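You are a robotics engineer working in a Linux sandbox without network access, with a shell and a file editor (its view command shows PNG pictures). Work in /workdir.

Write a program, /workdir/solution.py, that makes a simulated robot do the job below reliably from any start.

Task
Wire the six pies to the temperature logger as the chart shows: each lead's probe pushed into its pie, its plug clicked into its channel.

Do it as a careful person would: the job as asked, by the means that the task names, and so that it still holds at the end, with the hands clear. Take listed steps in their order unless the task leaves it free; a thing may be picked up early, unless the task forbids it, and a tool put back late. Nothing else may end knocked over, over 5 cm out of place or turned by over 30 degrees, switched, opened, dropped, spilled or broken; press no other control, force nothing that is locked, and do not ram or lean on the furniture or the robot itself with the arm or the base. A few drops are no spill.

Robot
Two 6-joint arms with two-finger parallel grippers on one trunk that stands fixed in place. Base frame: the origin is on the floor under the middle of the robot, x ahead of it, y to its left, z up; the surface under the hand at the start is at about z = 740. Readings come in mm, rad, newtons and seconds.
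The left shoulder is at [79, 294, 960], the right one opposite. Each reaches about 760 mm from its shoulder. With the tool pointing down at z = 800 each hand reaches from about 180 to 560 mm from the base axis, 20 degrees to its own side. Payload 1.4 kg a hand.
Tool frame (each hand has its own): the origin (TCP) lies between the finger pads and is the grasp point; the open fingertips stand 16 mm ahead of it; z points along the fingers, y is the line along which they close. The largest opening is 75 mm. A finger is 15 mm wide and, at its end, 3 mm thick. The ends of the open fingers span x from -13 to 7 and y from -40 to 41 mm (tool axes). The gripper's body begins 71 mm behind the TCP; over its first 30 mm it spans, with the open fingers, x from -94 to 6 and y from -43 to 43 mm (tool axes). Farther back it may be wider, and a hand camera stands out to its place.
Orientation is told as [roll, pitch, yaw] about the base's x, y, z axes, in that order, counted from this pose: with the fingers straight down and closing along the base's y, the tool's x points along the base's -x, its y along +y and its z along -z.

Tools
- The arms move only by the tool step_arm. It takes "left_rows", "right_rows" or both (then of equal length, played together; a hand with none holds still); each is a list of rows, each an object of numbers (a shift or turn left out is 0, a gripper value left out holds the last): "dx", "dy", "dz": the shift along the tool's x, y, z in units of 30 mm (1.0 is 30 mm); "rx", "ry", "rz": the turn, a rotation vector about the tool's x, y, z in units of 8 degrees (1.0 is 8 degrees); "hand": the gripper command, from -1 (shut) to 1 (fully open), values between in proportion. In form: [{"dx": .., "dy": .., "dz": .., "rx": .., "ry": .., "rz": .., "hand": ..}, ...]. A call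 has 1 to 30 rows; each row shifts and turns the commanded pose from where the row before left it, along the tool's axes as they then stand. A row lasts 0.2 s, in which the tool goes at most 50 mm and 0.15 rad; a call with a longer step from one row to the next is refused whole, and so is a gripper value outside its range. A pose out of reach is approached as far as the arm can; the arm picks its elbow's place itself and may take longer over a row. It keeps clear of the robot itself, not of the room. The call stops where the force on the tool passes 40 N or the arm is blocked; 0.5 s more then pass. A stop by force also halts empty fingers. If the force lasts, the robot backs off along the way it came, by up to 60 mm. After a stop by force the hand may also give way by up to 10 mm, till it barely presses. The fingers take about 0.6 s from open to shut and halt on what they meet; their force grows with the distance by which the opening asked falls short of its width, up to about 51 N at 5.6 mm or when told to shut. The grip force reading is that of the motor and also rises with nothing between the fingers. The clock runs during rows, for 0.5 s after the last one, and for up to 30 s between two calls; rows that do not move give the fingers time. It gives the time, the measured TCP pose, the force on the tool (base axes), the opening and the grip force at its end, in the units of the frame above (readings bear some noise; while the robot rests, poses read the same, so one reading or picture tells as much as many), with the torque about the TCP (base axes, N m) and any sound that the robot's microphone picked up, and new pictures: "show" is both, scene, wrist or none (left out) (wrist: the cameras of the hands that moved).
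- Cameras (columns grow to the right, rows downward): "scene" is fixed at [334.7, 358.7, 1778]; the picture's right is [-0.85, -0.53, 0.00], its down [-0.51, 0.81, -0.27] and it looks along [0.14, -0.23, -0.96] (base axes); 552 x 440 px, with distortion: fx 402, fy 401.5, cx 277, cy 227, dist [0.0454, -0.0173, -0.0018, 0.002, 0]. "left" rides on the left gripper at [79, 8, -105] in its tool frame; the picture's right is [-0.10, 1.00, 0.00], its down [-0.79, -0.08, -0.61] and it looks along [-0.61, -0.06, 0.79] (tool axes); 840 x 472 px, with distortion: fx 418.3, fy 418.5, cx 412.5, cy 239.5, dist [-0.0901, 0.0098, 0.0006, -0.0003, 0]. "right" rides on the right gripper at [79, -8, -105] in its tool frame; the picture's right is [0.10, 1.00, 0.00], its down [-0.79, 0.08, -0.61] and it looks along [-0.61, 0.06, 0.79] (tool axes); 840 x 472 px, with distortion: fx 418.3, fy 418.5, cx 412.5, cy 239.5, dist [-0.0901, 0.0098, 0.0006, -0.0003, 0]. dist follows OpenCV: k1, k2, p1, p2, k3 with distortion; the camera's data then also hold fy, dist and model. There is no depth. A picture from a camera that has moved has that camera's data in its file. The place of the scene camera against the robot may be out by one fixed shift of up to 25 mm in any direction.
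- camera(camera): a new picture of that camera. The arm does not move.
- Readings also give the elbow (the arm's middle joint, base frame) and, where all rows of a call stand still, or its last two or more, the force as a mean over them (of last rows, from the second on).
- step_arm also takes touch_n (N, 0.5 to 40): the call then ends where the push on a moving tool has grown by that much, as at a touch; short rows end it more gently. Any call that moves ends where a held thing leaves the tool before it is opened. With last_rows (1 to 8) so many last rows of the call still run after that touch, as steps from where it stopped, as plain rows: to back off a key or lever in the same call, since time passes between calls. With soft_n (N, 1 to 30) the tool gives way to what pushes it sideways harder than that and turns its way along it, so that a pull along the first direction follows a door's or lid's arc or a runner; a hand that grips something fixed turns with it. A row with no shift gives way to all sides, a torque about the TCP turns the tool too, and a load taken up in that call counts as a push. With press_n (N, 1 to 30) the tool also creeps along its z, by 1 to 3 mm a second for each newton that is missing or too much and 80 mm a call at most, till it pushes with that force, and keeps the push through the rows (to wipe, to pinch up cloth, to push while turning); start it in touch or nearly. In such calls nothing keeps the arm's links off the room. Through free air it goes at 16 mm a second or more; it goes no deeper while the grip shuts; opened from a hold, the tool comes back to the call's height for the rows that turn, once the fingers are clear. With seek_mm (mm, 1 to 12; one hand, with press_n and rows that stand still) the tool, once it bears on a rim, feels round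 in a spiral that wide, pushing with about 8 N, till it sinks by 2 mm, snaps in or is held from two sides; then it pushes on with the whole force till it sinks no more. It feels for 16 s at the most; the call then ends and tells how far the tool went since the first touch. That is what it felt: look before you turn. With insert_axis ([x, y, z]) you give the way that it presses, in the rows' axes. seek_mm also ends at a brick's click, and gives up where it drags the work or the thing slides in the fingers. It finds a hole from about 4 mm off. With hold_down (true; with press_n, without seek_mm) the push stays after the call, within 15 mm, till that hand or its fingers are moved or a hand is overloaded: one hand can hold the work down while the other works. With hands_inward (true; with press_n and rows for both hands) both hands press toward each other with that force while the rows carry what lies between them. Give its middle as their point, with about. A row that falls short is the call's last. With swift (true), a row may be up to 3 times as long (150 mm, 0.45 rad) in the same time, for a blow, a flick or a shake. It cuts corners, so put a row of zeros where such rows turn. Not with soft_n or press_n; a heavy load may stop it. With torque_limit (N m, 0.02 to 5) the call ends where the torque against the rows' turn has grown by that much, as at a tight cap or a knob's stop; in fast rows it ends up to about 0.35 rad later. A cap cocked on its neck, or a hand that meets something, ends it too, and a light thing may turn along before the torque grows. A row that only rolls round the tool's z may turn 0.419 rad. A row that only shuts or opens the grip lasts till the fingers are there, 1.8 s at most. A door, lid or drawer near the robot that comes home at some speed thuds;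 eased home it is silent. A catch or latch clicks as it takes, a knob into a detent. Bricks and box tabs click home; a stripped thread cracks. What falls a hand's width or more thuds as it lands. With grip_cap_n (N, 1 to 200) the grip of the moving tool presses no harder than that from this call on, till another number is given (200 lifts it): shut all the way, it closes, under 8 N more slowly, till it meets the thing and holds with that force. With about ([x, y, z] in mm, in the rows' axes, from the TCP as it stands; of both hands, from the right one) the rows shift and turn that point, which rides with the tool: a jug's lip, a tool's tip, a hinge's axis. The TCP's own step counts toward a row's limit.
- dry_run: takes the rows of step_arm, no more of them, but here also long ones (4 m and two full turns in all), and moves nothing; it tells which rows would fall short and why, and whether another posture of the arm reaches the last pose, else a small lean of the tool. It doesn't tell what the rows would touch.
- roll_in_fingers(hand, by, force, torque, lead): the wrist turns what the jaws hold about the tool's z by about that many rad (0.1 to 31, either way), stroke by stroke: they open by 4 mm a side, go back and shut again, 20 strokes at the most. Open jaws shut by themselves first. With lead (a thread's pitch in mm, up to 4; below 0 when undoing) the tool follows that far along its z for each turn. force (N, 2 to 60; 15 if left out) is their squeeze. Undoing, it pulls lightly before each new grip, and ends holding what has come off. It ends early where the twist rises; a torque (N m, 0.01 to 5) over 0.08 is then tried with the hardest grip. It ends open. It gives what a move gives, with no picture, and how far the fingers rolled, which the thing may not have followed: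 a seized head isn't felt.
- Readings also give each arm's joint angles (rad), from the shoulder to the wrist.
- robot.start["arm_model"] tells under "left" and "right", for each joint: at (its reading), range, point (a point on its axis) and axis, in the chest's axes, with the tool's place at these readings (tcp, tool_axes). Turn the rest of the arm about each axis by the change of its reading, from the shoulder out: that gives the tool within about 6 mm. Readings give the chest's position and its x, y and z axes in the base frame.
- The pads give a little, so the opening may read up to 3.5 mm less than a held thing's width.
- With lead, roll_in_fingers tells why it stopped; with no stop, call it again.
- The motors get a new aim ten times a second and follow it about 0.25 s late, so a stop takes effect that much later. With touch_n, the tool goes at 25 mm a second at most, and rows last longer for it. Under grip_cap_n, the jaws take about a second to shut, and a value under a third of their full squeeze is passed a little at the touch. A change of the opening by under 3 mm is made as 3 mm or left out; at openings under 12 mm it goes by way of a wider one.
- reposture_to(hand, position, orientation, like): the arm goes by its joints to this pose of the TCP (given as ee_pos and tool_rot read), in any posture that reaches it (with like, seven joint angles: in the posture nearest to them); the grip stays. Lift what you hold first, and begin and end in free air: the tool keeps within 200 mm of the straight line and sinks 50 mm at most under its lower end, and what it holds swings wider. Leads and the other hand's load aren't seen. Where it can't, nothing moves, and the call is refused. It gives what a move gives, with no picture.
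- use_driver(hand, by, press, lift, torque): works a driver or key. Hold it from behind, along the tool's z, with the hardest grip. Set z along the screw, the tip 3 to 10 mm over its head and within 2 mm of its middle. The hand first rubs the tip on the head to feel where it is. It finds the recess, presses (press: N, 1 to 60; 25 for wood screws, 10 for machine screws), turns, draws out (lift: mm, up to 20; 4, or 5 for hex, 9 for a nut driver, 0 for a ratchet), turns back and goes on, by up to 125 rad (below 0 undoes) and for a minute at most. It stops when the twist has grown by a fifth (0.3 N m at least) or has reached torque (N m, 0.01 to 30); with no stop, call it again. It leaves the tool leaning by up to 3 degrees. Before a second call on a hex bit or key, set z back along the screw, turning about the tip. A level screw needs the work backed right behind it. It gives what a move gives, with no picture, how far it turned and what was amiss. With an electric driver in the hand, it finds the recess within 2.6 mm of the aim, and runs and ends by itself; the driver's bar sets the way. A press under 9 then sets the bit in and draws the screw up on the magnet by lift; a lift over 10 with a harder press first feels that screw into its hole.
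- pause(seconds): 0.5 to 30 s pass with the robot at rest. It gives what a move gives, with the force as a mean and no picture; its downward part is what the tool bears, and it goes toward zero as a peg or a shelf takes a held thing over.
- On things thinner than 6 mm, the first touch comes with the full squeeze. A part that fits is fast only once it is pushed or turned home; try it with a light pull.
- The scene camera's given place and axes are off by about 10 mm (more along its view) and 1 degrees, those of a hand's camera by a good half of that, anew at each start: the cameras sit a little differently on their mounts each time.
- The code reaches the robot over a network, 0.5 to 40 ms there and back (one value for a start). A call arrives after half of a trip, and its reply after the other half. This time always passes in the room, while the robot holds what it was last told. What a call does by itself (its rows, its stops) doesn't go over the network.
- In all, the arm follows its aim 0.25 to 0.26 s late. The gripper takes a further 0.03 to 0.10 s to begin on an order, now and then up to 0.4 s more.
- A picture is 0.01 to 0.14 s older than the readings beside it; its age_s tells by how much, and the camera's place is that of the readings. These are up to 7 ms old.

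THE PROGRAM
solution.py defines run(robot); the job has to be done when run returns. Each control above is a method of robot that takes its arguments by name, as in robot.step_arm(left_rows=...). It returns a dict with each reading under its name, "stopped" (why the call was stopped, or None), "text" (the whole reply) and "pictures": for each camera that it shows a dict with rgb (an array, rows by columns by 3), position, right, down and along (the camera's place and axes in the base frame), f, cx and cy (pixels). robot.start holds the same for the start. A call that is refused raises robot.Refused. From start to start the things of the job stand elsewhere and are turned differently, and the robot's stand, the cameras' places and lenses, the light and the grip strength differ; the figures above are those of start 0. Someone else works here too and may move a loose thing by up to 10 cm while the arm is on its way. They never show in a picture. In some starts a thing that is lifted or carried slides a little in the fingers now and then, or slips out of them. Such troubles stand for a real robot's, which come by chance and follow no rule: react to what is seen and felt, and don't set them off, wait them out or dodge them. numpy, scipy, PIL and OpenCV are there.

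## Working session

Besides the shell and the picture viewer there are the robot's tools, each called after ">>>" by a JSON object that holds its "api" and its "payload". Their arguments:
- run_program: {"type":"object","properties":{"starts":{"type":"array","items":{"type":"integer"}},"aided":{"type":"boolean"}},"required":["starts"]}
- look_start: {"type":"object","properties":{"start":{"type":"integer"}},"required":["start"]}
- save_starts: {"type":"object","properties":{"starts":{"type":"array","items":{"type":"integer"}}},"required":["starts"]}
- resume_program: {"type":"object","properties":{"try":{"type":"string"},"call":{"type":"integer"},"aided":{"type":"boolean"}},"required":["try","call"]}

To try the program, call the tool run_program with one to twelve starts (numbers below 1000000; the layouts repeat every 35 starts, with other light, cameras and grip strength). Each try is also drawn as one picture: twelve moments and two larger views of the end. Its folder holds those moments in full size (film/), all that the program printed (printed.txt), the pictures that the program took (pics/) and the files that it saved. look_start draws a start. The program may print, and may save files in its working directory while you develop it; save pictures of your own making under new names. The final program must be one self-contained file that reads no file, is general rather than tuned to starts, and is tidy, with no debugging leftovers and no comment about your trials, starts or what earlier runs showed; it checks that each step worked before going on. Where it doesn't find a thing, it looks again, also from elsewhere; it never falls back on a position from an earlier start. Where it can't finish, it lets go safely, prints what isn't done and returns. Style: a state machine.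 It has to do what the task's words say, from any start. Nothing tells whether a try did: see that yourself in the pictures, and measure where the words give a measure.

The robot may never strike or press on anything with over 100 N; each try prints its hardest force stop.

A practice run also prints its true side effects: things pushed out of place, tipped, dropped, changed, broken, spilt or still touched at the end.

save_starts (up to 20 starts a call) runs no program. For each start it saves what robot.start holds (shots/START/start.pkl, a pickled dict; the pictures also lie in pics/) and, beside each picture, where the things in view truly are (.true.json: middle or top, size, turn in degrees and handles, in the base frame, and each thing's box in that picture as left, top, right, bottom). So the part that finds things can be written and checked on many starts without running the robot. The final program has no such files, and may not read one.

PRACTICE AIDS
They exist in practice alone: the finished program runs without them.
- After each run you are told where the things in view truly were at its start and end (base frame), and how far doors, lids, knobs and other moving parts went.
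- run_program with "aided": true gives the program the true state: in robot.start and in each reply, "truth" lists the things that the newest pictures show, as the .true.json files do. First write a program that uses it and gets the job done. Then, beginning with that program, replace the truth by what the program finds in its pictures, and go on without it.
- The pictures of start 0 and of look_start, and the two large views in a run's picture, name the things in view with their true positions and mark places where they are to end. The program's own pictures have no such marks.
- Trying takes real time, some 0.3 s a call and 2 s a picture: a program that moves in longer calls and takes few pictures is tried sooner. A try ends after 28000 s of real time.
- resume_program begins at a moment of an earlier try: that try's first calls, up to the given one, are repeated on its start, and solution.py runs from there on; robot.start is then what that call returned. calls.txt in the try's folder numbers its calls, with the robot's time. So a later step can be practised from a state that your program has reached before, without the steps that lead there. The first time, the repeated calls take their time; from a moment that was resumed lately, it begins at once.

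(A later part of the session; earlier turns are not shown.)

```bash
cd /workdir; python3 -c "
import cv2, numpy as np
ims=[cv2.imread(f'shots/{i}/pics/000_scene.png') for i in range(18,38)]
ims=[cv2.resize(i,(414,330),interpolation=cv2.INTER_AREA) for i in ims]
cv2.imwrite(f'tmp/sc2.png',np.vstack([np.hstack(ims[r*5:r*5+5]) for r in range(4)]))
ims=[cv2.imread(f'shots/{i}/pics/000_{c}.png') for i in [1,2,6,8] for c in ['right','left']]
print([i.shape for i in ims])
cv2.imwrite(f'tmp/w.png',np.vstack([np.hstack(ims[r*2:r*2+2]) for r in range(4)]))
"
python3 -c "
import pickle, numpy as np
np.set_printoptions(precision=4,suppress=True,linewidth=200)
from scipy.spatial.transform import Rotation as Ro
for i in range(12):
    s=pickle.load(open(f'/workdir/shots/{i}/start.pkl','rb'))
    for h in ['left','right']:
        p=s['pictures'][h]
        R=Ro.from_euler('xyz',s[h+'_tool_rot']).as_matrix()@np.diag([-1,1,-1])
        print(i,h,p['rgb'].shape,p['f'],p['fy'],p['cx'],p['cy'],p['dist'],R.T@(p['position']-s[h+'_ee_pos']),R.T@p['along'],R.T@p['right'])
"
```

```text
[(472, 840, 3), (472, 840, 3), (472, 840, 3), (472, 840, 3), (472, 840, 3), (472, 840, 3), (472, 840, 3), (472, 840, 3)]
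0 left (472, 840, 3) 418.3 418.5 412.5 239.5 [-0.0901  0.0098  0.0006 -0.0003  0.    ] [  78.5324    8.3448 -105.5119] [-0.6074 -0.0588  0.7923] [-0.0979  0.9952 -0.0011]
0 right (472, 840, 3) 418.3 418.5 412.5 239.5 [-0.0901  0.0098  0.0006 -0.0003  0.    ] [  79.4267   -7.3198 -105.4715] [-0.6077  0.0615  0.7918] [ 0.0988  0.9951 -0.0015]
1 left (472, 840, 3) 418.3 418.5 412.5 239.5 [-0.0901  0.0098  0.0006 -0.0003  0.    ] [  78.7363    7.986  -105.254 ] [-0.6081 -0.0593  0.7916] [-0.0971  0.9952 -0.0002]
1 right (472, 840, 3) 418.3 418.5 412.5 239.5 [-0.0901  0.0098  0.0006 -0.0003  0.    ] [  79.5026   -7.2961 -105.3774] [-0.6078  0.0598  0.7919] [0.098  0.9952 0.    ]
2 left (472, 840, 3) 418.3 418.5 412.5 239.5 [-0.0901  0.0098  0.0006 -0.0003  0.    ] [  78.7857    8.0147 -105.2755] [-0.6105 -0.058   0.7899] [-0.0967  0.9953 -0.0016]
2 right (472, 840, 3) 418.3 418.5 412.5 239.5 [-0.0901  0.0098  0.0006 -0.0003  0.    ] [  79.598    -7.5597 -105.1993] [-0.6102  0.0613  0.7899] [ 0.099   0.9951 -0.0007]
3 left (472, 840, 3) 418.3 418.5 412.5 239.5 [-0.0901  0.0098  0.0006 -0.0003  0.    ] [  78.5624    8.0823 -105.4434] [-0.6077 -0.0601  0.792 ] [-0.0976  0.9953  0.0006]
3 right (472, 840, 3) 418.3 418.5 412.5 239.5 [-0.0901  0.0098  0.0006 -0.0003  0.    ] [  79.4087   -7.6744 -105.1733] [-0.609  0.059  0.791] [0.098  0.9952 0.0013]
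4 left (472, 840, 3) 418.3 418.5 412.5 239.5 [-0.0901  0.0098  0.0006 -0.0003  0.    ] [  78.4822    8.0125 -104.9764] [-0.6083 -0.0575  0.7916] [-0.096   0.9953 -0.0015]
4 right (472, 840, 3) 418.3 418.5 412.5 239.5 [-0.0901  0.0098  0.0006 -0.0003  0.    ] [  79.7887   -7.9585 -105.3611] [-0.6075  0.0616  0.792 ] [ 0.0988  0.9951 -0.0016]
5 left (472, 840, 3) 418.3 418.5 412.5 239.5 [-0.0901  0.0098  0.0006 -0.0003  0.    ] [  78.8725    7.6096 -105.4307] [-0.6092 -0.059   0.7908] [-0.0973  0.9953 -0.0007]
5 right (472, 840, 3) 418.3 418.5 412.5 239.5 [-0.0901  0.0098  0.0006 -0.0003  0.    ] [  79.9562   -7.6513 -105.1301] [-0.6096  0.0599  0.7905] [0.0978 0.9952 0.    ]
6 left (472, 840, 3) 418.3 418.5 412.5 239.5 [-0.0901  0.0098  0.0006 -0.0003  0.    ] [  78.7575    7.9743 -105.1462] [-0.6106 -0.0596  0.7896] [-0.0978  0.9952 -0.0004]
6 right (472, 840, 3) 418.3 418.5 412.5 239.5 [-0.0901  0.0098  0.0006 -0.0003  0.    ] [  79.187    -7.2974 -105.5515] [-0.6096  0.0601  0.7904] [0.0984 0.9952 0.0003]
7 left (472, 840, 3) 418.3 418.5 412.5 239.5 [-0.0901  0.0098  0.0006 -0.0003  0.    ] [  78.6745    8.2466 -105.3824] [-0.6094 -0.0604  0.7906] [-0.0966  0.9953  0.0014]
7 right (472, 840, 3) 418.3 418.5 412.5 239.5 [-0.0901  0.0098  0.0006 -0.0003  0.    ] [  79.8019   -7.575  -105.1978] [-0.6098  0.0598  0.7903] [0.0985 0.9951 0.0008]
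8 left (472, 840, 3) 418.3 418.5 412.5 239.5 [-0.0901  0.0098  0.0006 -0.0003  0.    ] [  78.5828    7.9192 -105.458 ] [-0.6095 -0.06    0.7906] [-0.0985  0.9951 -0.0004]
8 right (472, 840, 3) 418.3 418.5 412.5 239.5 [-0.0901  0.0098  0.0006 -0.0003  0.    ] [  79.5063   -7.3789 -105.6468] [-0.6095  0.0581  0.7906] [0.0969 0.9953 0.0016]
9 left (472, 840, 3) 418.3 418.5 412.5 239.5 [-0.0901  0.0098  0.0006 -0.0003  0.    ] [  78.5279    8.1229 -105.563 ] [-0.6078 -0.0614  0.7917] [-0.0986  0.9952  0.0015]
9 right (472, 840, 3) 418.3 418.5 412.5 239.5 [-0.0901  0.0098  0.0006 -0.0003  0.    ] [  79.3893   -7.6292 -105.5137] [-0.6087  0.0589  0.7912] [0.097  0.9953 0.0006]
10 left (472, 840, 3) 418.3 418.5 412.5 239.5 [-0.0901  0.0098  0.0006 -0.0003  0.    ] [  78.39      8.0252 -105.0182] [-0.6093 -0.0594  0.7907] [-0.0966  0.9953  0.0003]
10 right (472, 840, 3) 418.3 418.5 412.5 239.5 [-0.0901  0.0098  0.0006 -0.0003  0.    ] [  79.6467   -7.5163 -105.1542] [-0.6107  0.0592  0.7897] [0.0983 0.9951 0.0013]
11 left (472, 840, 3) 418.3 418.5 412.5 239.5 [-0.0901  0.0098  0.0006 -0.0003  0.    ] [  78.6712    7.9924 -104.8831] [-0.6105 -0.0571  0.79  ] [-0.0944  0.9955 -0.0009]
11 right (472, 840, 3) 418.3 418.5 412.5 239.5 [-0.0901  0.0098  0.0006 -0.0003  0.    ] [  79.6935   -7.2783 -105.4604] [-0.6104  0.0616  0.7896] [ 0.0995  0.9951 -0.0008]
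```

View /workdir/tmp/sc2.png

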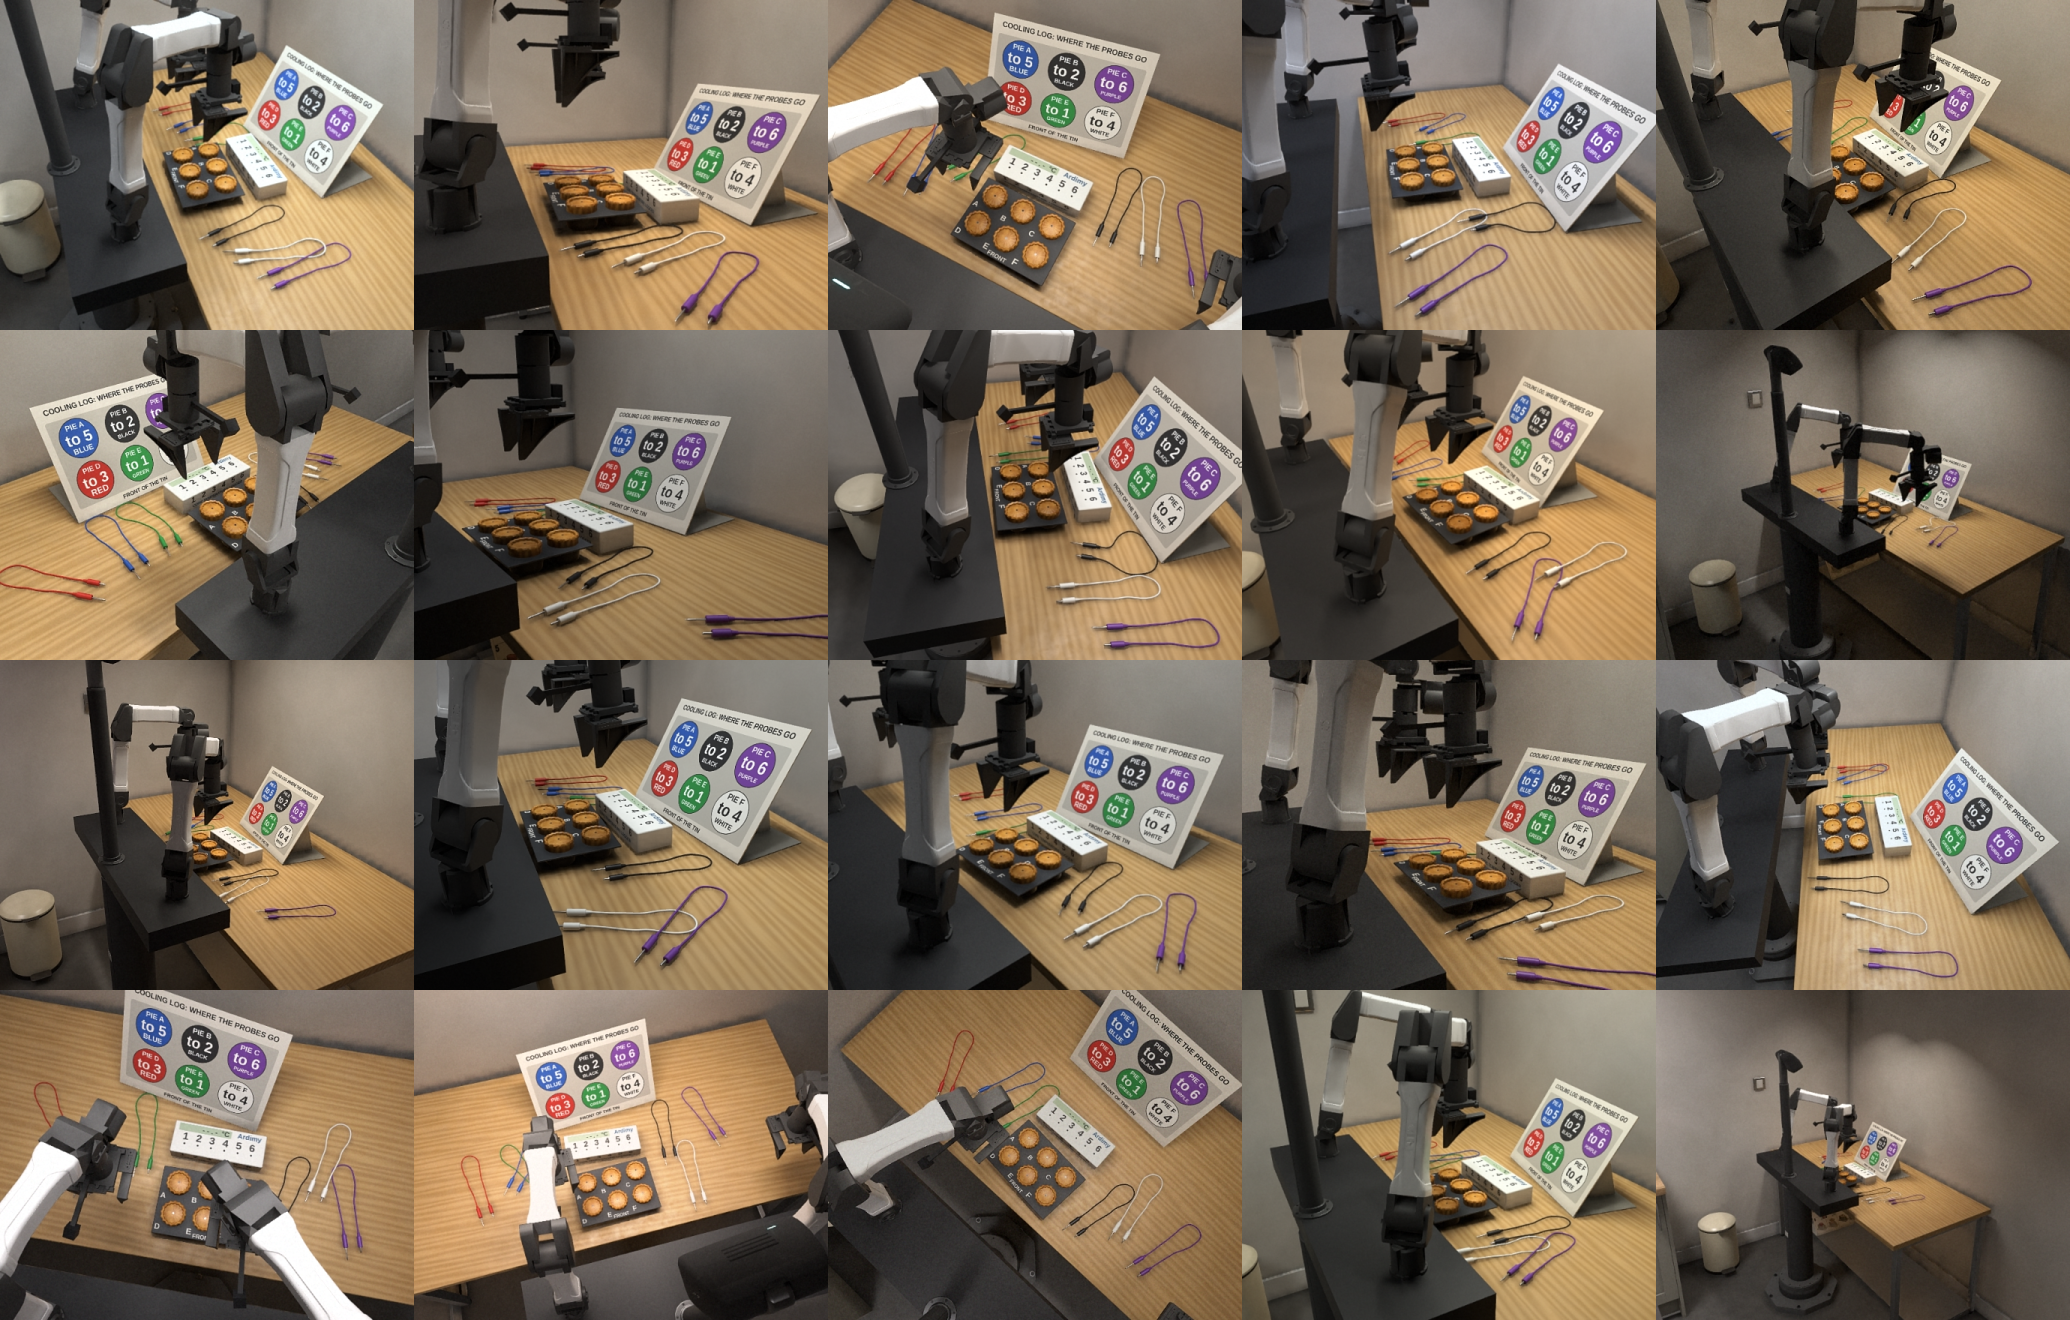

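View /workdir/tmp/w.png

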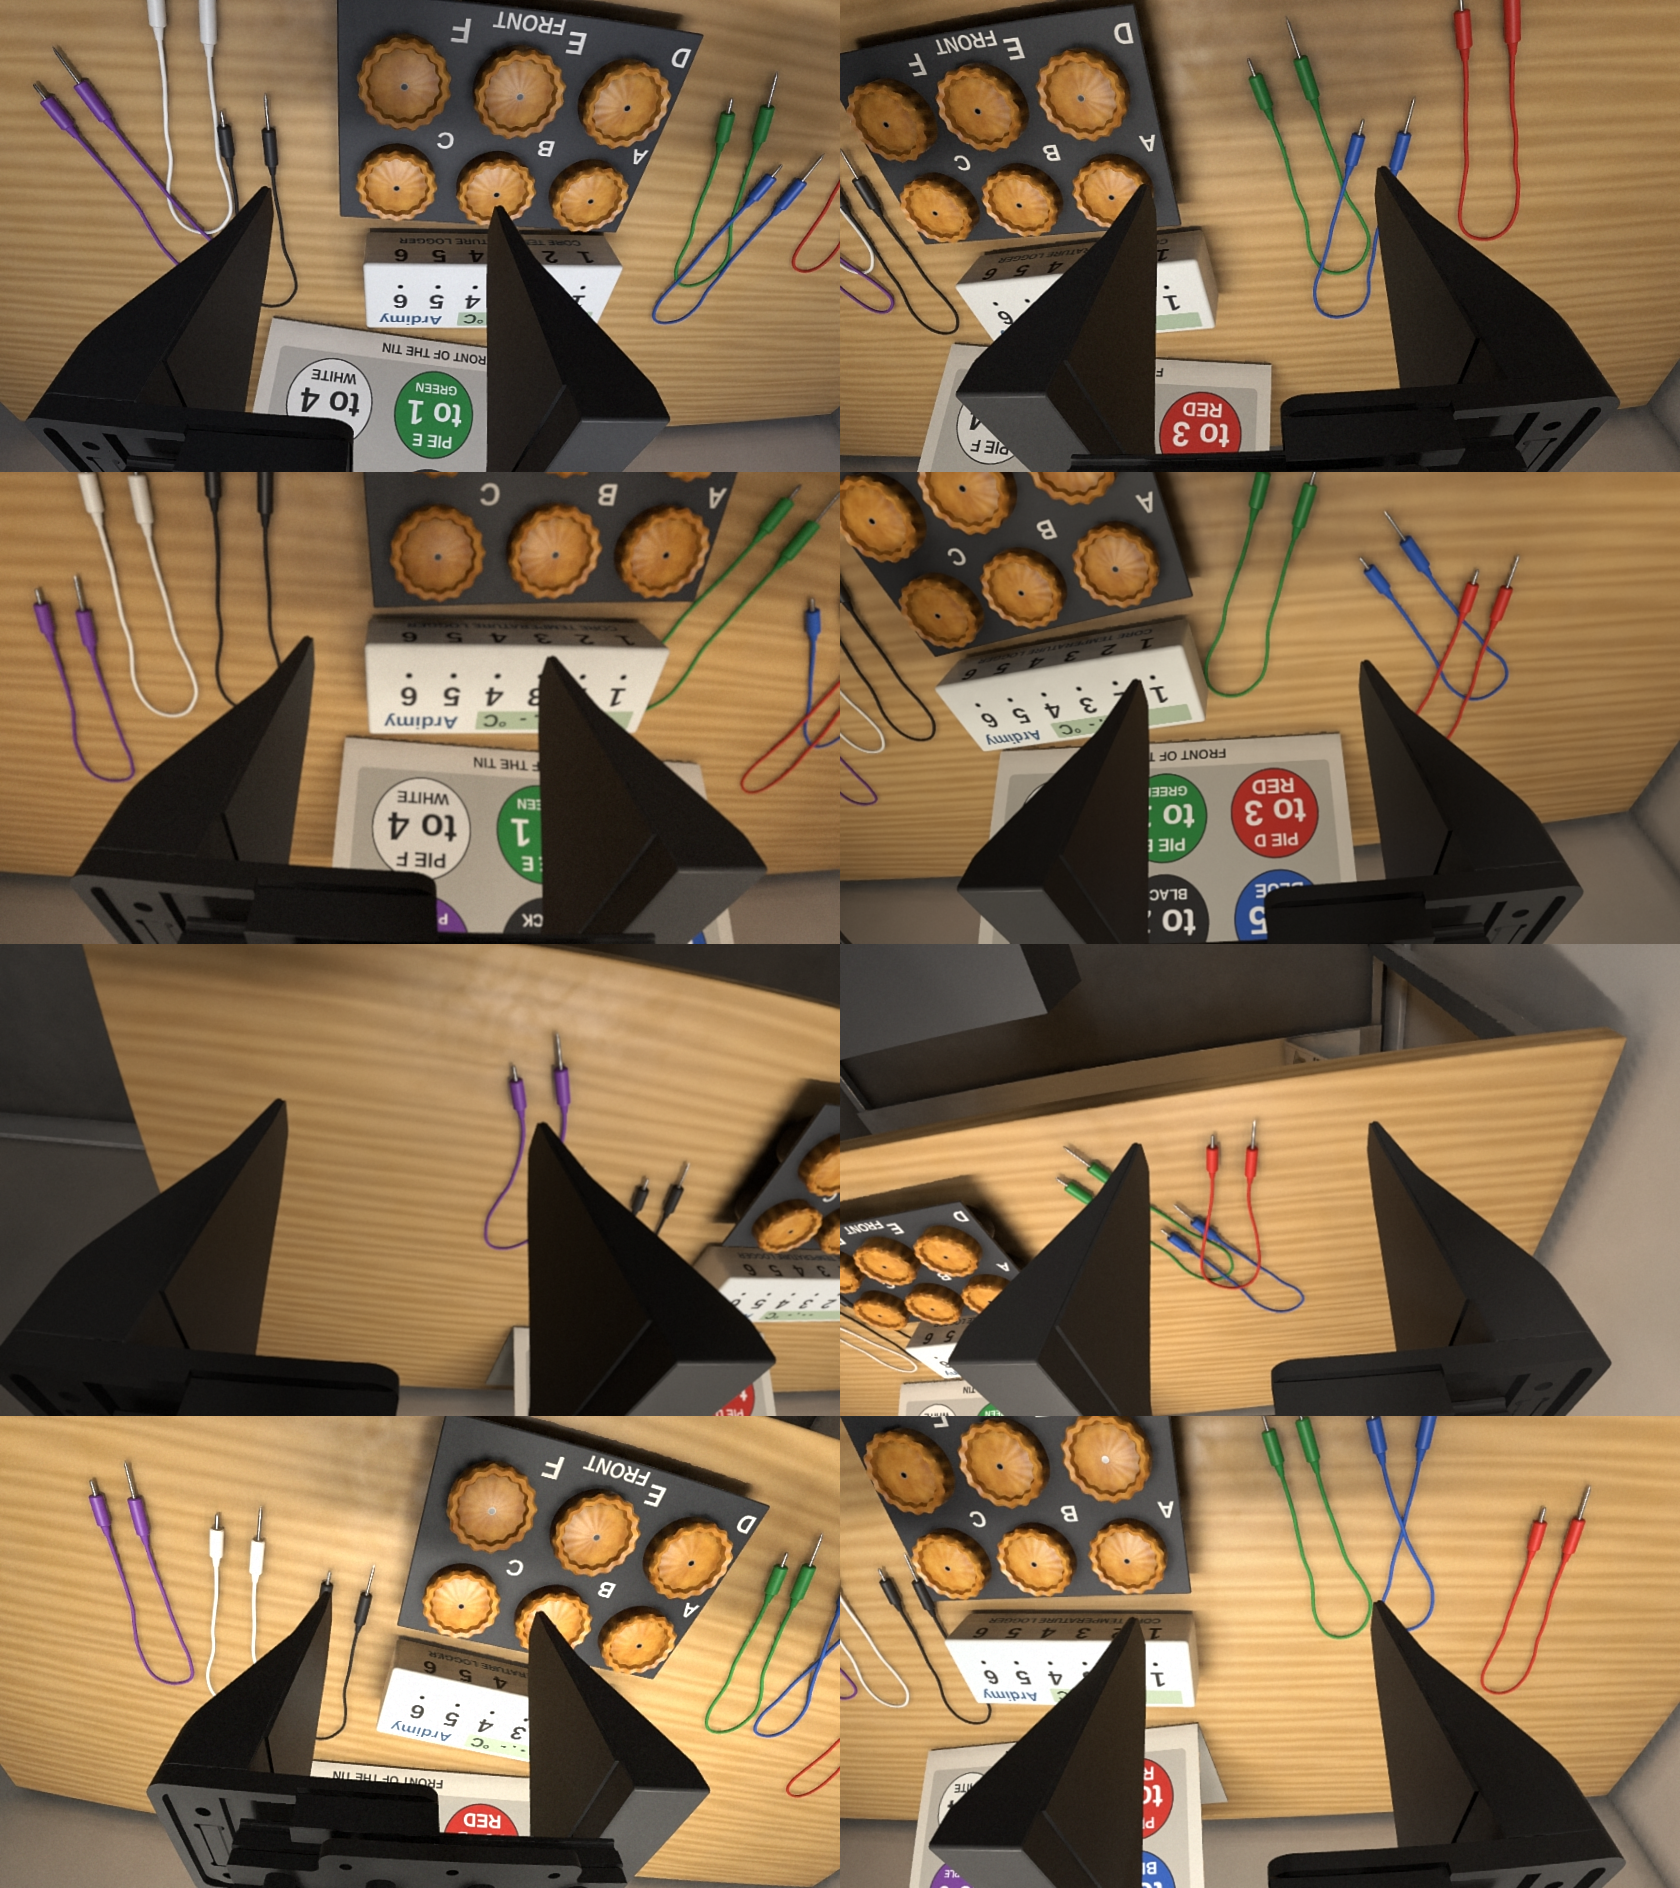

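```bash
mkdir -p /workdir/dev; cd /workdir; cat > dev/kin.py <<'EOF'
import numpy as np, pickle
from scipy.spatial.transform import Rotation as Ro
DOWN=np.diag([-1.,1,-1])
def rot(v): return Ro.from_rotvec(v).as_matrix()
def rv(R): return Ro.from_matrix(R).as_rotvec()
class Kin:
    def __init__(s,m,chest):
        i=[k for k in range(7) if np.linalg.norm(m['axis'][k])>.5]
        s.idx=i
        s.at=np.array(m['at'])[i]; s.rng=np.array(m['range'])[i]
        s.pt=np.array(m['point'])[i]+chest; s.ax=np.array(m['axis'])[i]; s.ax/=np.linalg.norm(s.ax,axis=1)[:,None]
        s.tcp=np.array(m['tcp'])+chest; u,_,v=np.linalg.svd(np.array(m['tool_axes']).T); s.R=u@v
    def fk(s,q,jac=False):
        R=np.eye(3);t=np.zeros(3);P=[];A=[]
        for k in range(6):
            P.append(R@s.pt[k]+t);A.append(R@s.ax[k])
            r=rot(s.ax[k]*(q[k]-s.at[k]))
            t=t+R@(s.pt[k]-r@s.pt[k]);R=R@r
        p=R@s.tcp+t
        if jac:
            P=np.array(P);A=np.array(A)
            return p,R@s.R,np.vstack([np.cross(A,p-P).T,A.T]),P
        return p,R@s.R
    def ik(s,p,R,q0=None,it=60):
        q=np.array(s.at if q0 is None else q0,float)
        W=np.array([1,1,1,200,200,200.])
        for _ in range(it):
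            pp,RR,J,_=s.fk(q,True)
            e=np.r_[p-pp,rv(R@RR.T)]*W
            if np.linalg.norm(e)<.05:break
            J=J*W[:,None]
            d=np.linalg.solve(J.T@J+25*np.eye(6),J.T@e)
            d*=min(1,.4/np.abs(d).max())
            q=np.clip(q+d,s.rng[:,0],s.rng[:,1])
        return q,np.linalg.norm(e)
def pose(yaw,tilt):
    "fingers lean by tilt toward azimuth yaw"
    return rot([0,0,np.radians(yaw)])@rot([0,-np.radians(tilt),0])@DOWN
EOF
cat > dev/t1.py <<'EOF'
from kin import *
s=pickle.load(open('/workdir/shots/0/start.pkl','rb'))
K=Kin(s['arm_model']['left'],np.array(s['chest position']))
def ok(p,R):
    q,e=K.ik(np.array(p,float),R); return e<1
print('back tilt max at table, rows x, cols y')
for yaw in [0,30,60,90,-30,-60,-90]:
  print('yaw',yaw)
  for x in [220,280,340,400,460,520]:
    row=[]
    for y in [100,200,300,400,500]:
        r=[t for t in range(-60,61,5) if ok([x,y,755],pose(yaw,t))]
        row.append(f'{min(r):4d}..{max(r):3d}' if r else '    --   ')
    print(x,' '.join(row))
print('insertion: tilt range radial')
for x in [300,380,460,540,600]:
    row=[]
    for y in [-150,-75,0,75,150]:
        yaw=np.degrees(np.arctan2(y-300,x-60))
        r=[t for t in range(-20,81,5) if ok([x,y,840],pose(yaw,t))]
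        row.append(f'{min(r):4d}..{max(r):3d}' if r else '    --   ')
    print(x,' '.join(row))
EOF
cd dev; time python3 t1.py
```

```text
back tilt max at table, rows x, cols y
yaw 0
220  -60.. 60  -60.. 35  -60.. 20  -60.. 35  -60.. 60
280  -50.. 60  -55.. 50  -55.. 35  -55.. 50  -50.. 60
340  -35.. 60  -40.. 60  -45.. 55  -40.. 60  -35.. 60
400  -25.. 60  -30.. 60  -30.. 60  -30.. 60  -25.. 60
460  -10.. 60  -15.. 60  -20.. 60  -15.. 60  -10.. 60
520    5.. 60   -5.. 60   -5.. 60   -5.. 60    5.. 60
yaw 30
220  -60.. 55  -60.. 60  -60.. 25  -60.. 30  -50.. 55
280  -60.. 60  -60.. 60  -60.. 45  -50.. 40  -40.. 55
340  -55.. 60  -50.. 60  -50.. 60  -40.. 55  -30.. 60
400  -40.. 60  -40.. 60  -35.. 60  -30.. 60  -20.. 60
460  -20.. 60  -25.. 60  -25.. 60  -15.. 60  -10.. 60
520    0.. 60  -10.. 60  -10.. 60   -5.. 60    5.. 60
yaw 60
220  -60.. 20  -60.. 35  -60.. 55  -60.. 35  -50.. 45
280  -60.. 35  -60.. 50  -60.. 60  -55.. 60  -40.. 60
340  -60.. 45  -60.. 60  -60.. 60  -50.. 60  -35.. 60
400  -60.. 55  -60.. 60  -50.. 60  -40.. 60  -25.. 60
460  -55.. 60  -45.. 60  -35.. 60  -25.. 60  -10.. 60
520  -25.. 60  -25.. 60  -20.. 60  -10.. 60    5.. 60
yaw 90
220  -60..-35  -60..  5  -60.. 35  -60.. 60  -55.. 60
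280  -60..-20  -60.. 15  -60.. 40  -60.. 60  -50.. 60
340  -60.. -5  -60.. 25  -60.. 45  -60.. 60  -45.. 60
400  -60..  5  -60.. 30  -60.. 50  -60.. 60  -40.. 60
460  -60.. 15  -60.. 35  -60.. 55  -50.. 60  -25.. 60
520  -60.. 20  -60.. 40  -55.. 60  -30.. 60   -5.. 60
yaw -30
220  -50.. 55  -60.. 30  -60.. 25  -60.. 60  -60.. 55
280  -40.. 55  -50.. 40  -60.. 45  -60.. 60  -60.. 60
340  -30.. 60  -40.. 55  -50.. 60  -50.. 60  -55.. 60
400  -20.. 60  -30.. 60  -35.. 60  -40.. 60  -40.. 60
460  -10.. 60  -15.. 60  -25.. 60  -25.. 60  -20.. 60
520    5.. 60   -5.. 60  -10.. 60  -10.. 60    0.. 60
yaw -60
220  -50.. 50  -60.. 35  -60.. 55  -60.. 35  -60.. 20
280  -40.. 60  -55.. 60  -60.. 60  -60.. 50  -60.. 35
340  -35.. 60  -50.. 60  -60.. 60  -60.. 60  -60.. 45
400  -25.. 60  -35.. 60  -50.. 60  -60.. 60  -60.. 55
460  -10.. 60  -25.. 60  -35.. 60  -45.. 60  -55.. 60
520    5.. 60  -10.. 60  -20.. 60  -25.. 60  -25.. 60
yaw -90
220  -55.. 60  -60.. 60  -60.. 35  -60..  5  -60..-35
280  -50.. 60  -60.. 60  -60.. 40  -60.. 15  -60..-20
340  -45.. 60  -60.. 60  -60.. 45  -60.. 25  -60.. -5
400  -40.. 60  -60.. 60  -60.. 50  -60.. 30  -60..  5
460  -25.. 60  -50.. 60  -60.. 55  -60.. 35  -60.. 15
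520   -5.. 60  -30.. 60  -55.. 60  -60.. 40  -60.. 20
insertion: tilt range radial
300   10.. 80   -5.. 80  -15.. 75  -20.. 70  -20.. 60
380   20.. 80    5.. 80   -5.. 80  -15.. 75  -20.. 70
460   30.. 80   20.. 80   10.. 80    0.. 80  -10.. 80
540   45.. 80   35.. 80   25.. 80   15.. 80   10.. 80
600   55.. 80   45.. 80   35.. 80   25.. 80   20.. 80
real	0m19.375s
user	0m19.130s
sys	0m0.106s
```

```bash
cd /workdir; cat > dev/lib.py <<'EOF'
import numpy as np, time, pickle, os
from scipy.spatial.transform import Rotation as Ro
np.set_printoptions(precision=2,suppress=True,linewidth=200)
DOWN=np.diag([-1.,1,-1])
def rot(v): return Ro.from_rotvec(v).as_matrix()
def rv(R): return Ro.from_matrix(R).as_rotvec()
def pose(yaw,tilt):
    return rot([0,0,np.radians(yaw)])@rot([0,-np.radians(tilt),0])@DOWN
LOG=[]
class Arm:
    def __init__(s,robot,side):
        s.r=robot;s.side=side;s.read(robot.start);s.cp=s.p.copy();s.cR=s.R.copy()
    def read(s,o):
        h=s.side;s.o=o
        s.p=np.array(o[h+'_ee_pos']);s.R=Ro.from_euler('xyz',o[h+'_tool_rot']).as_matrix()@DOWN
        s.F=np.array(o[h+'_force']);s.w=o[h+'_width'];s.q=np.array(o[h+'_joint angles'])
    def rows(s,p,R,hand=None,step=40,ang=.12,n=None):
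        p=np.array(p,float);d=p-s.cp;w=rv(s.cR.T@R)
        n=n or max(1,int(np.ceil(max(np.linalg.norm(d)/step,np.linalg.norm(w)/ang))))
        out=[];Rc=s.cR
        for i in range(n):
            l=Rc.T@d/n/30;a=np.degrees(w/n)/8
            row=dict(dx=l[0],dy=l[1],dz=l[2],rx=a[0],ry=a[1],rz=a[2])
            row={k:float(v) for k,v in row.items()}
            if hand is not None: row['hand']=hand
            out.append(row);Rc=Rc@rot(w/n)
        s.cp=p;s.cR=R
        return out
    def call(s,rows,say=True,**k):
        t=time.time()
        o=s.r.step_arm(**{s.side+'_rows':rows},**k);s.read(o)
        LOG.append(o)
        if say: print(s.side,f'rows {len(rows)} real {time.time()-t:.1f} t {o["t"]}','p',s.p,'err',s.p-s.cp,np.degrees(rv(s.R@s.cR.T)),'F',s.F,'w',s.w,o['stopped'] or '',flush=True)
        return o
    def go(s,p,R=None,hand=None,step=40,ang=.12,n=None,**k):
        return s.call(s.rows(p,s.cR if R is None else R,hand,step,ang,n),**k)
def dump(): pickle.dump(LOG,open('log.pkl','wb'))
EOF
cat > solution.py <<'EOF'
import sys,os,time
sys.path.insert(0,'/workdir/dev')
print(os.getcwd(), os.path.exists('/workdir/dev/lib.py'))
from lib import *
def run(robot):
    print([a for a in dir(robot) if not a.startswith('_')])
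    L=Arm(robot,'left');R=Arm(robot,'right')
    R.go([300,-300,980],pose(0,0))
    o=L.go([470,110,900],pose(-20,10),show='wrist')
    print(o['text'])
    L.call([{}])
    L.call([{}])
    L.go([490,100,850],pose(-20,25),show='wrist')
    L.go([400,100,850],pose(-20,10),show='wrist')
    L.go([450,270,830],pose(-16,0),show='wrist')
    L.go([450,270,790],pose(-16,0),hand=-.3,show='wrist')
    for i in range(6): L.go(L.cp+[1,0,0])
    for i in range(6): L.go(L.cp+[-1,0,0])
    L.go([350,80,950],pose(0,0),hand=-1,show='wrist')
    R.go([330,-90,950],pose(80,45),show='wrist')
    R.go([330,-60,930],pose(80,50),show='wrist')
    L.call([{'hand':1}],show='wrist')
    R.call([{}],show='wrist')
    dump()
EOF
```

```text
(no output)
```

>>> {"api": "run_program", "payload": {"starts": [0], "aided": true}}

```text
start 0: the program ran to its end; ended at 27 s after 25 calls; force stops 0; side effects: none; picture: runs/003_start0/film.png
truly, at the start (base frame, mm): red lead middle [533.0, 528.0, 743.0]; red probe middle [405.0, 489.0, 746.0], turned -65.0 degrees; red plug middle [426.0, 457.0, 746.0], turned -65.0 degrees; blue lead middle [609.0, 323.0, 743.0]; blue probe middle [493.0, 390.0, 746.0], turned -112.0 degrees; blue plug middle [485.0, 353.0, 746.0], turned -112.0 degrees; green lead middle [584.0, 233.0, 743.0]; green probe middle [461.0, 288.0, 746.0], turned -106.0 degrees; green plug middle [457.0, 250.0, 746.0], turned -106.0 degrees; black lead middle [498.0, -160.0, 743.0]; black probe middle [372.0, -112.0, 746.0], turned -103.0 degrees; black plug middle [370.0, -151.0, 746.0], turned -103.0 degrees; white lead middle [580.0, -225.0, 743.0]; white probe middle [445.0, -223.0, 746.0], turned -83.0 degrees; white plug middle [456.0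, -260.0, 746.0], turned -83.0 degrees; purple lead middle [537.0, -385.0, 743.0]
truly, at the end (base frame, mm): red lead middle [533.0, 528.0, 743.0]; red probe middle [405.0, 489.0, 746.0], turned -65.0 degrees; red plug middle [426.0, 457.0, 746.0], turned -65.0 degrees; blue lead middle [609.0, 323.0, 743.0]; blue probe middle [493.0, 390.0, 746.0], turned -112.0 degrees; blue plug middle [485.0, 353.0, 746.0], turned -112.0 degrees; green lead middle [584.0, 233.0, 743.0]; green probe middle [461.0, 288.0, 746.0], turned -106.0 degrees; green plug middle [457.0, 250.0, 746.0], turned -106.0 degrees; black lead middle [498.0, -160.0, 743.0]; black probe middle [372.0, -112.0, 746.0], turned -103.0 degrees; black plug middle [370.0, -151.0, 746.0], turned -103.0 degrees; white lead middle [580.0, -225.0, 743.0]; white probe middle [445.0, -223.0, 746.0], turned -83.0 degrees; white plug middle [456.0, -260.0, 746.0], turned -83.0 degrees; purple lead middle [537.0, -385.0, 743.0]
 0.23] F [-1.5  0.9  0.6] w 74.9 
left rows 3 real 2.2 t 6.1 p [490.  100.7 846.9] err [ 0.   0.7 -3.1] [0.05 0.61 0.22] F [-1.8  2.   0. ] w 74.9 
left rows 3 real 2.0 t 7.2 p [402.   99.6 848.4] err [ 2.  -0.4 -1.6] [ 0.2  -0.1  -0.36] F [ 2.2 -1.  -0.8] w 74.9 
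left rows 5 real 2.7 t 8.8 p [451.6 269.5 830. ] err [ 1.6 -0.5  0. ] [ 0.12 -0.63  0.13] F [ 3.1 -1.8 -0.8] w 74.9 
left rows 1 real 2.4 t 10.1 p [451.5 269.4 790.7] err [ 1.5 -0.6  0.7] [ 0.08 -0.14 -0.16] F [ 0.6  0.2 -0.1] w 26.2 
left rows 1 real 1.0 t 10.8 p [451.4 269.2 790.8] err [ 0.4 -0.8  0.8] [ 0.11 -0.03 -0.16] F [-0.7  0.5 -0.2] w 26.2 
left rows 1 real 0.9 t 11.5 p [452.7 269.  790.9] err [ 0.7 -1.   0.9] [ 0.06 -0.2  -0.16] F [-1.9  0.2  0. ] w 26.2 
left rows 1 real 1.0 t 12.2 p [453.7 269.4 791. ] err [ 0.7 -0.6  1. ] [-0.02 -0.29 -0.21] F [-2.4  0.6  0.3] w 26.2 
left rows 1 real 0.8 t 13.0 p [453.8 269.3 791.1] err [-0.2 -0.7  1.1] [-0.   -0.42 -0.21] F [-1.2  0.4 -0.3] w 26.2 
left rows 1 real 0.9 t 13.7 p [455.8 269.1 790.5] err [ 0.8 -0.9  0.5] [-0.   -0.42 -0.21] F [-3.3  1.   0.8] w 26.2 
left rows 1 real 0.9 t 14.4 p [456.5 269.2 790.8] err [ 0.5 -0.8  0.8] [ 0.05 -0.43 -0.21] F [-2.8  0.4  0.5] w 26.2 
left rows 1 real 0.8 t 15.2 p [456.9 269.2 791.1] err [ 1.9 -0.8  1.1] [ 0.02 -0.54 -0.21] F [-3.1  0.3  0.4] w 26.2 
left rows 1 real 0.9 t 15.9 p [456.2 269.2 790.8] err [ 2.2 -0.8  0.8] [-0.   -0.42 -0.21] F [0.9 0.  0.1] w 26.2 
left rows 1 real 1.1 t 16.6 p [454.2 269.3 789.8] err [ 1.2 -0.7 -0.2] [ 0.08 -0.14 -0.21] F [ 0.4 -0.7  0.2] w 26.2 
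left rows 1 real 1.0 t 17.4 p [451.1 269.5 788.3] err [-0.9 -0.5 -1.7] [ 0.08  0.28 -0.21] F [ 3.2 -0.7  0. ] w 26.2 
left rows 1 real 0.9 t 18.1 p [449.4 270.  787.9] err [-1.6  0.  -2.1] [ 0.14  0.5  -0.21] F [ 2.5 -0.5 -1.5] w 26.2 
left rows 1 real 0.9 t 18.8 p [448.  270.  787.6] err [-2.   0.  -2.4] [ 0.16  0.55 -0.21] F [ 1.3 -1.  -0.9] w 26.2 
left rows 7 real 2.9 t 20.7 p [350.8  80.8 946.2] err [ 0.8  0.8 -3.8] [-0.11  0.17 -0.29] F [-3.2  1.6 -2.2] w 0.0 
right rows 14 real 4.8 t 24.2 p [329.5 -92.  950.7] err [-0.5 -2.   0.7] [-0.1   0.22 -0.21] F [1.4 2.4 1.9] w 74.9 
right rows 1 real 1.7 t 24.9 p [331.4 -61.2 933.7] err [ 1.4 -1.2  3.7] [-0.03 -0.26 -0.44] F [-0.6 -1.   2.1] w 74.9 
left rows 1 real 1.9 t 26.1 p [351.3  80.6 948.2] err [ 1.3  0.6 -1.8] [-0.11  0.11 -0.11] F [-0.4  0.6 -1. ] w 74.9 
right rows 1 real 1.7 t 26.8 p [330.9 -59.9 934. ] err [0.9 0.1 4. ] [-0.03 -0.26 -0.09] F [-0.9  0.1  1.2] w 74.9
```

```bash
cd /workdir; ls -R runs | head -70; head -40 runs/003_start0/printed.txt | cut -c1-300; cat runs/003_start0/calls.txt | head -8
```

```text
runs:
003_start0

runs/003_start0:
calls.txt
film
film.png
log.pkl
pics
printed.txt
solution.py

runs/003_start0/film:
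00_0s.png
01_0s.png
02_6s.png
03_6s.png
04_12s.png
05_12s.png
06_17s.png
07_17s.png
08_24s.png
09_24s.png
10_27s.png
11_27s.png

runs/003_start0/pics:
000_left.json
000_left.png
000_right.json
000_right.png
000_scene.json
000_scene.png
002_left.json
002_left.png
005_left.json
005_left.png
007_left.json
007_left.png
008_left.json
008_left.png
009_left.json
009_left.png
024_left.json
024_left.png
025_right.json
025_right.png
027_right.json
027_right.png
028_left.json
028_left.png
029_right.json
029_right.png
/workdir/runs/003_start0 True
['Refused', 'start']
right rows 7 real 2.3 t 2.0 p [ 299.7 -302.2  981.8] err [-0.3 -2.2  1.8] [-0.29  0.   -0.29] F [2.2 0.6 1. ] w 74.9 
left rows 5 real 2.1 t 3.5 p [469.5 111.  901.3] err [-0.5  1.   1.3] [0.03 0.08 0.29] F [-6.5  3.6 -1.5] w 74.9 
t: 3.5
left_ee_pos: [469.5, 111.0, 901.3]
left_tool_rot: [0.0, -0.173, -0.344]
left_force: [-6.5, 3.6, -1.5]
left_ft_torque: [-0.02, 0.08, 0.03]
left_width: 74.9
left_gripper_force: 0.1
left_joint angles: [0.429, 0.756, 0.0, 1.082, 1.131, 1.587, 0.084]
left_elbow: [243.0, 216.1, 1151.8]
right_ee_pos: [299.7, -301.8, 981.6]
right_tool_rot: [-0.003, 0.002, -0.005]
right_force: [0.8, 0.5, 0.6]
right_ft_torque: [-0.02, 0.04, -0.01]
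right_width: 74.9
right_gripper_force: 0.0
right_joint angles: [-0.005, 0.044, 0.0, 1.775, 1.323, 1.574, 0.0]
right_elbow: [92.1, -300.0, 1224.2]
left joints allow a turn about the tool's z of: [2.094, -1.92]
chest position: [0.1, 0.2, 960.1]
chest axes: [[1.0, 0.0, 0.0], [0.0, 1.0, 0.0], [0.0, 0.0, 1.0]]
left rows 1 real 1.0 t 4.2 p [468.9 110.1 901.4] err [-1.1  0.1  1.4] [0.03 0.08 0.23] F [-2.1  1.7 -0.3] w 74.9 
left rows 1 real 0.9 t 5.0 p [468.9 110.1 901.4] err [-1.1  0.1  1.4] [0.03 0.08 0.23] F [-1.5  0.9  0.6] w 74.9 
left rows 3 real 2.2 t 6.1 p [490.  100.7 846.9] err [ 0.   0.7 -3.1] [0.05 0.61 0.22] F [-1.8  2.   0. ] w 74.9 
left rows 3 real 2.0 t 7.2 p [402.   99.6 848.4] err [ 2.  -0.4 -1.6] [ 0.2  -0.1  -0.36] F [ 2.2 -1.  -0.8] w 74.9 
left rows 5 real 2.7 t 8.8 p [451.6 269.5 830. ] err [ 1.6 -0.5  0. ] [ 0.12 -0.63  0.13] F [ 3.1 -1.8 -0.8] w 74.9 
left rows 1 real 2.4 t 10.1 p [451.5 269.4 790.7] err [ 1.5 -0.6  0.7] [ 0.08 -0.14 -0.16] F [ 0.6  0.2 -0.1] w 26.2 
left rows 1 real 1.0 t 10.8 p [451.4 269.2 790.8] err [ 0.4 -0.8  0.8] [ 0.11 -0.03 -0.16] F [-0.7  0.5 -0.2] w 26.2 
left rows 1 real 0.9 t 11.5 p [452.7 269.  790.9] err [ 0.7 -1.   0.9] [ 0.06 -0.2  -0.16] F [-1.9  0.2  0. ] w 26.2 
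left rows 1 real 1.0 t 12.2 p [453.7 269.4 791. ] err [ 0.7 -0.6  1. ] [-0.02 -0.29 -0.21] F [-2.4  0.6  0.3] w 26.2 
left rows 1 real 0.8 t 13.0 p [453.8 269.3 791.1] err [-0.2 -0.7  1.1] [-0.   -0.42 -0.21] F [-1.2  0.4 -0.3] w 26.2 
left rows 1 real 0.9 t 13.7 p [455.8 269.1 790.5] err [ 0.8 -0.9  0.5] [-0.   -0.42 -0.21] F [-3.3  1.   0.8] w 26.2 
left rows 1 real 0.9 t 14.4 p [456.5 269.2 790.8] err [ 0.5 -0.8  0.8] [ 0.05 -0.43 -0.21] F [-2.8  0.4  0.5] w 26.2 
left rows 1 real 0.8 t 15.2 p [456.9 269.2 791.1] err [ 1.9 -0.8  1.1] [ 0.02 -0.54 -0.21] F [-3.1  0.3  0.4] w 26.2 
left rows 1 real 0.9 t 15.9 p [456.2 269.2 790.8] err [ 2.2 -0.8  0.8] [-0.   -0.42 -0.21] F [0.9 0.  0.1] w 26.2 
left rows 1 real 1.1 t 16.6 p [454.2 269.3 789.8] err [ 1.2 -0.7 -0.2] [ 0.08 -0.14 -0.21] F [ 0.4 -0.7  0.2] w 26.2 
left rows 1 real 1.0 t 17.4 p [451.1 269.5 788.3] err [-0.9 -0.5 -1.7] [ 0.08  0.28 -0.21] F [ 3.2 -0.7  0. ] w 26.2 
1 2.0 s step_arm
2 3.5 s step_arm
3 4.2 s step_arm
4 5.0 s step_arm
5 6.1 s step_arm
6 7.2 s step_arm
7 8.8 s step_arm
8 10.1 s step_arm
```

```bash
cd /workdir; cat > dev/mont.py <<'EOF'
import sys,cv2,numpy as np
# mont.py out cols scale files...
out,cols,sc=sys.argv[1],int(sys.argv[2]),float(sys.argv[3])
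ims=[]
for f in sys.argv[4:]:
    crop=None
    if '@' in f: f,c=f.split('@'); crop=list(map(int,c.split(',')))
    im=cv2.imread(f)
    if crop: im=im[crop[1]:crop[3],crop[0]:crop[2]]
    im=cv2.resize(im,None,fx=sc,fy=sc,interpolation=cv2.INTER_AREA if sc<1 else cv2.INTER_CUBIC)
    cv2.putText(im,f.split('/')[-1][:-4],(4,14),0,.5,(0,255,255),1)
    ims.append(im)
H=max(i.shape[0] for i in ims);W=max(i.shape[1] for i in ims)
ims=[cv2.copyMakeBorder(i,0,H-i.shape[0],0,W-i.shape[1],0) for i in ims]
while len(ims)%cols: ims.append(np.zeros_like(ims[0]))
cv2.imwrite(out,np.vstack([np.hstack(ims[i:i+cols]) for i in range(0,len(ims),cols)]))
EOF
P=runs/003_start0/pics; python3 dev/mont.py tmp/a.png 2 1 $P/002_left.png $P/005_left.png $P/007_left.png $P/009_left.png $P/024_left.png $P/027_right.png $P/028_left.png $P/029_right.png
```

```text
(no output)
```

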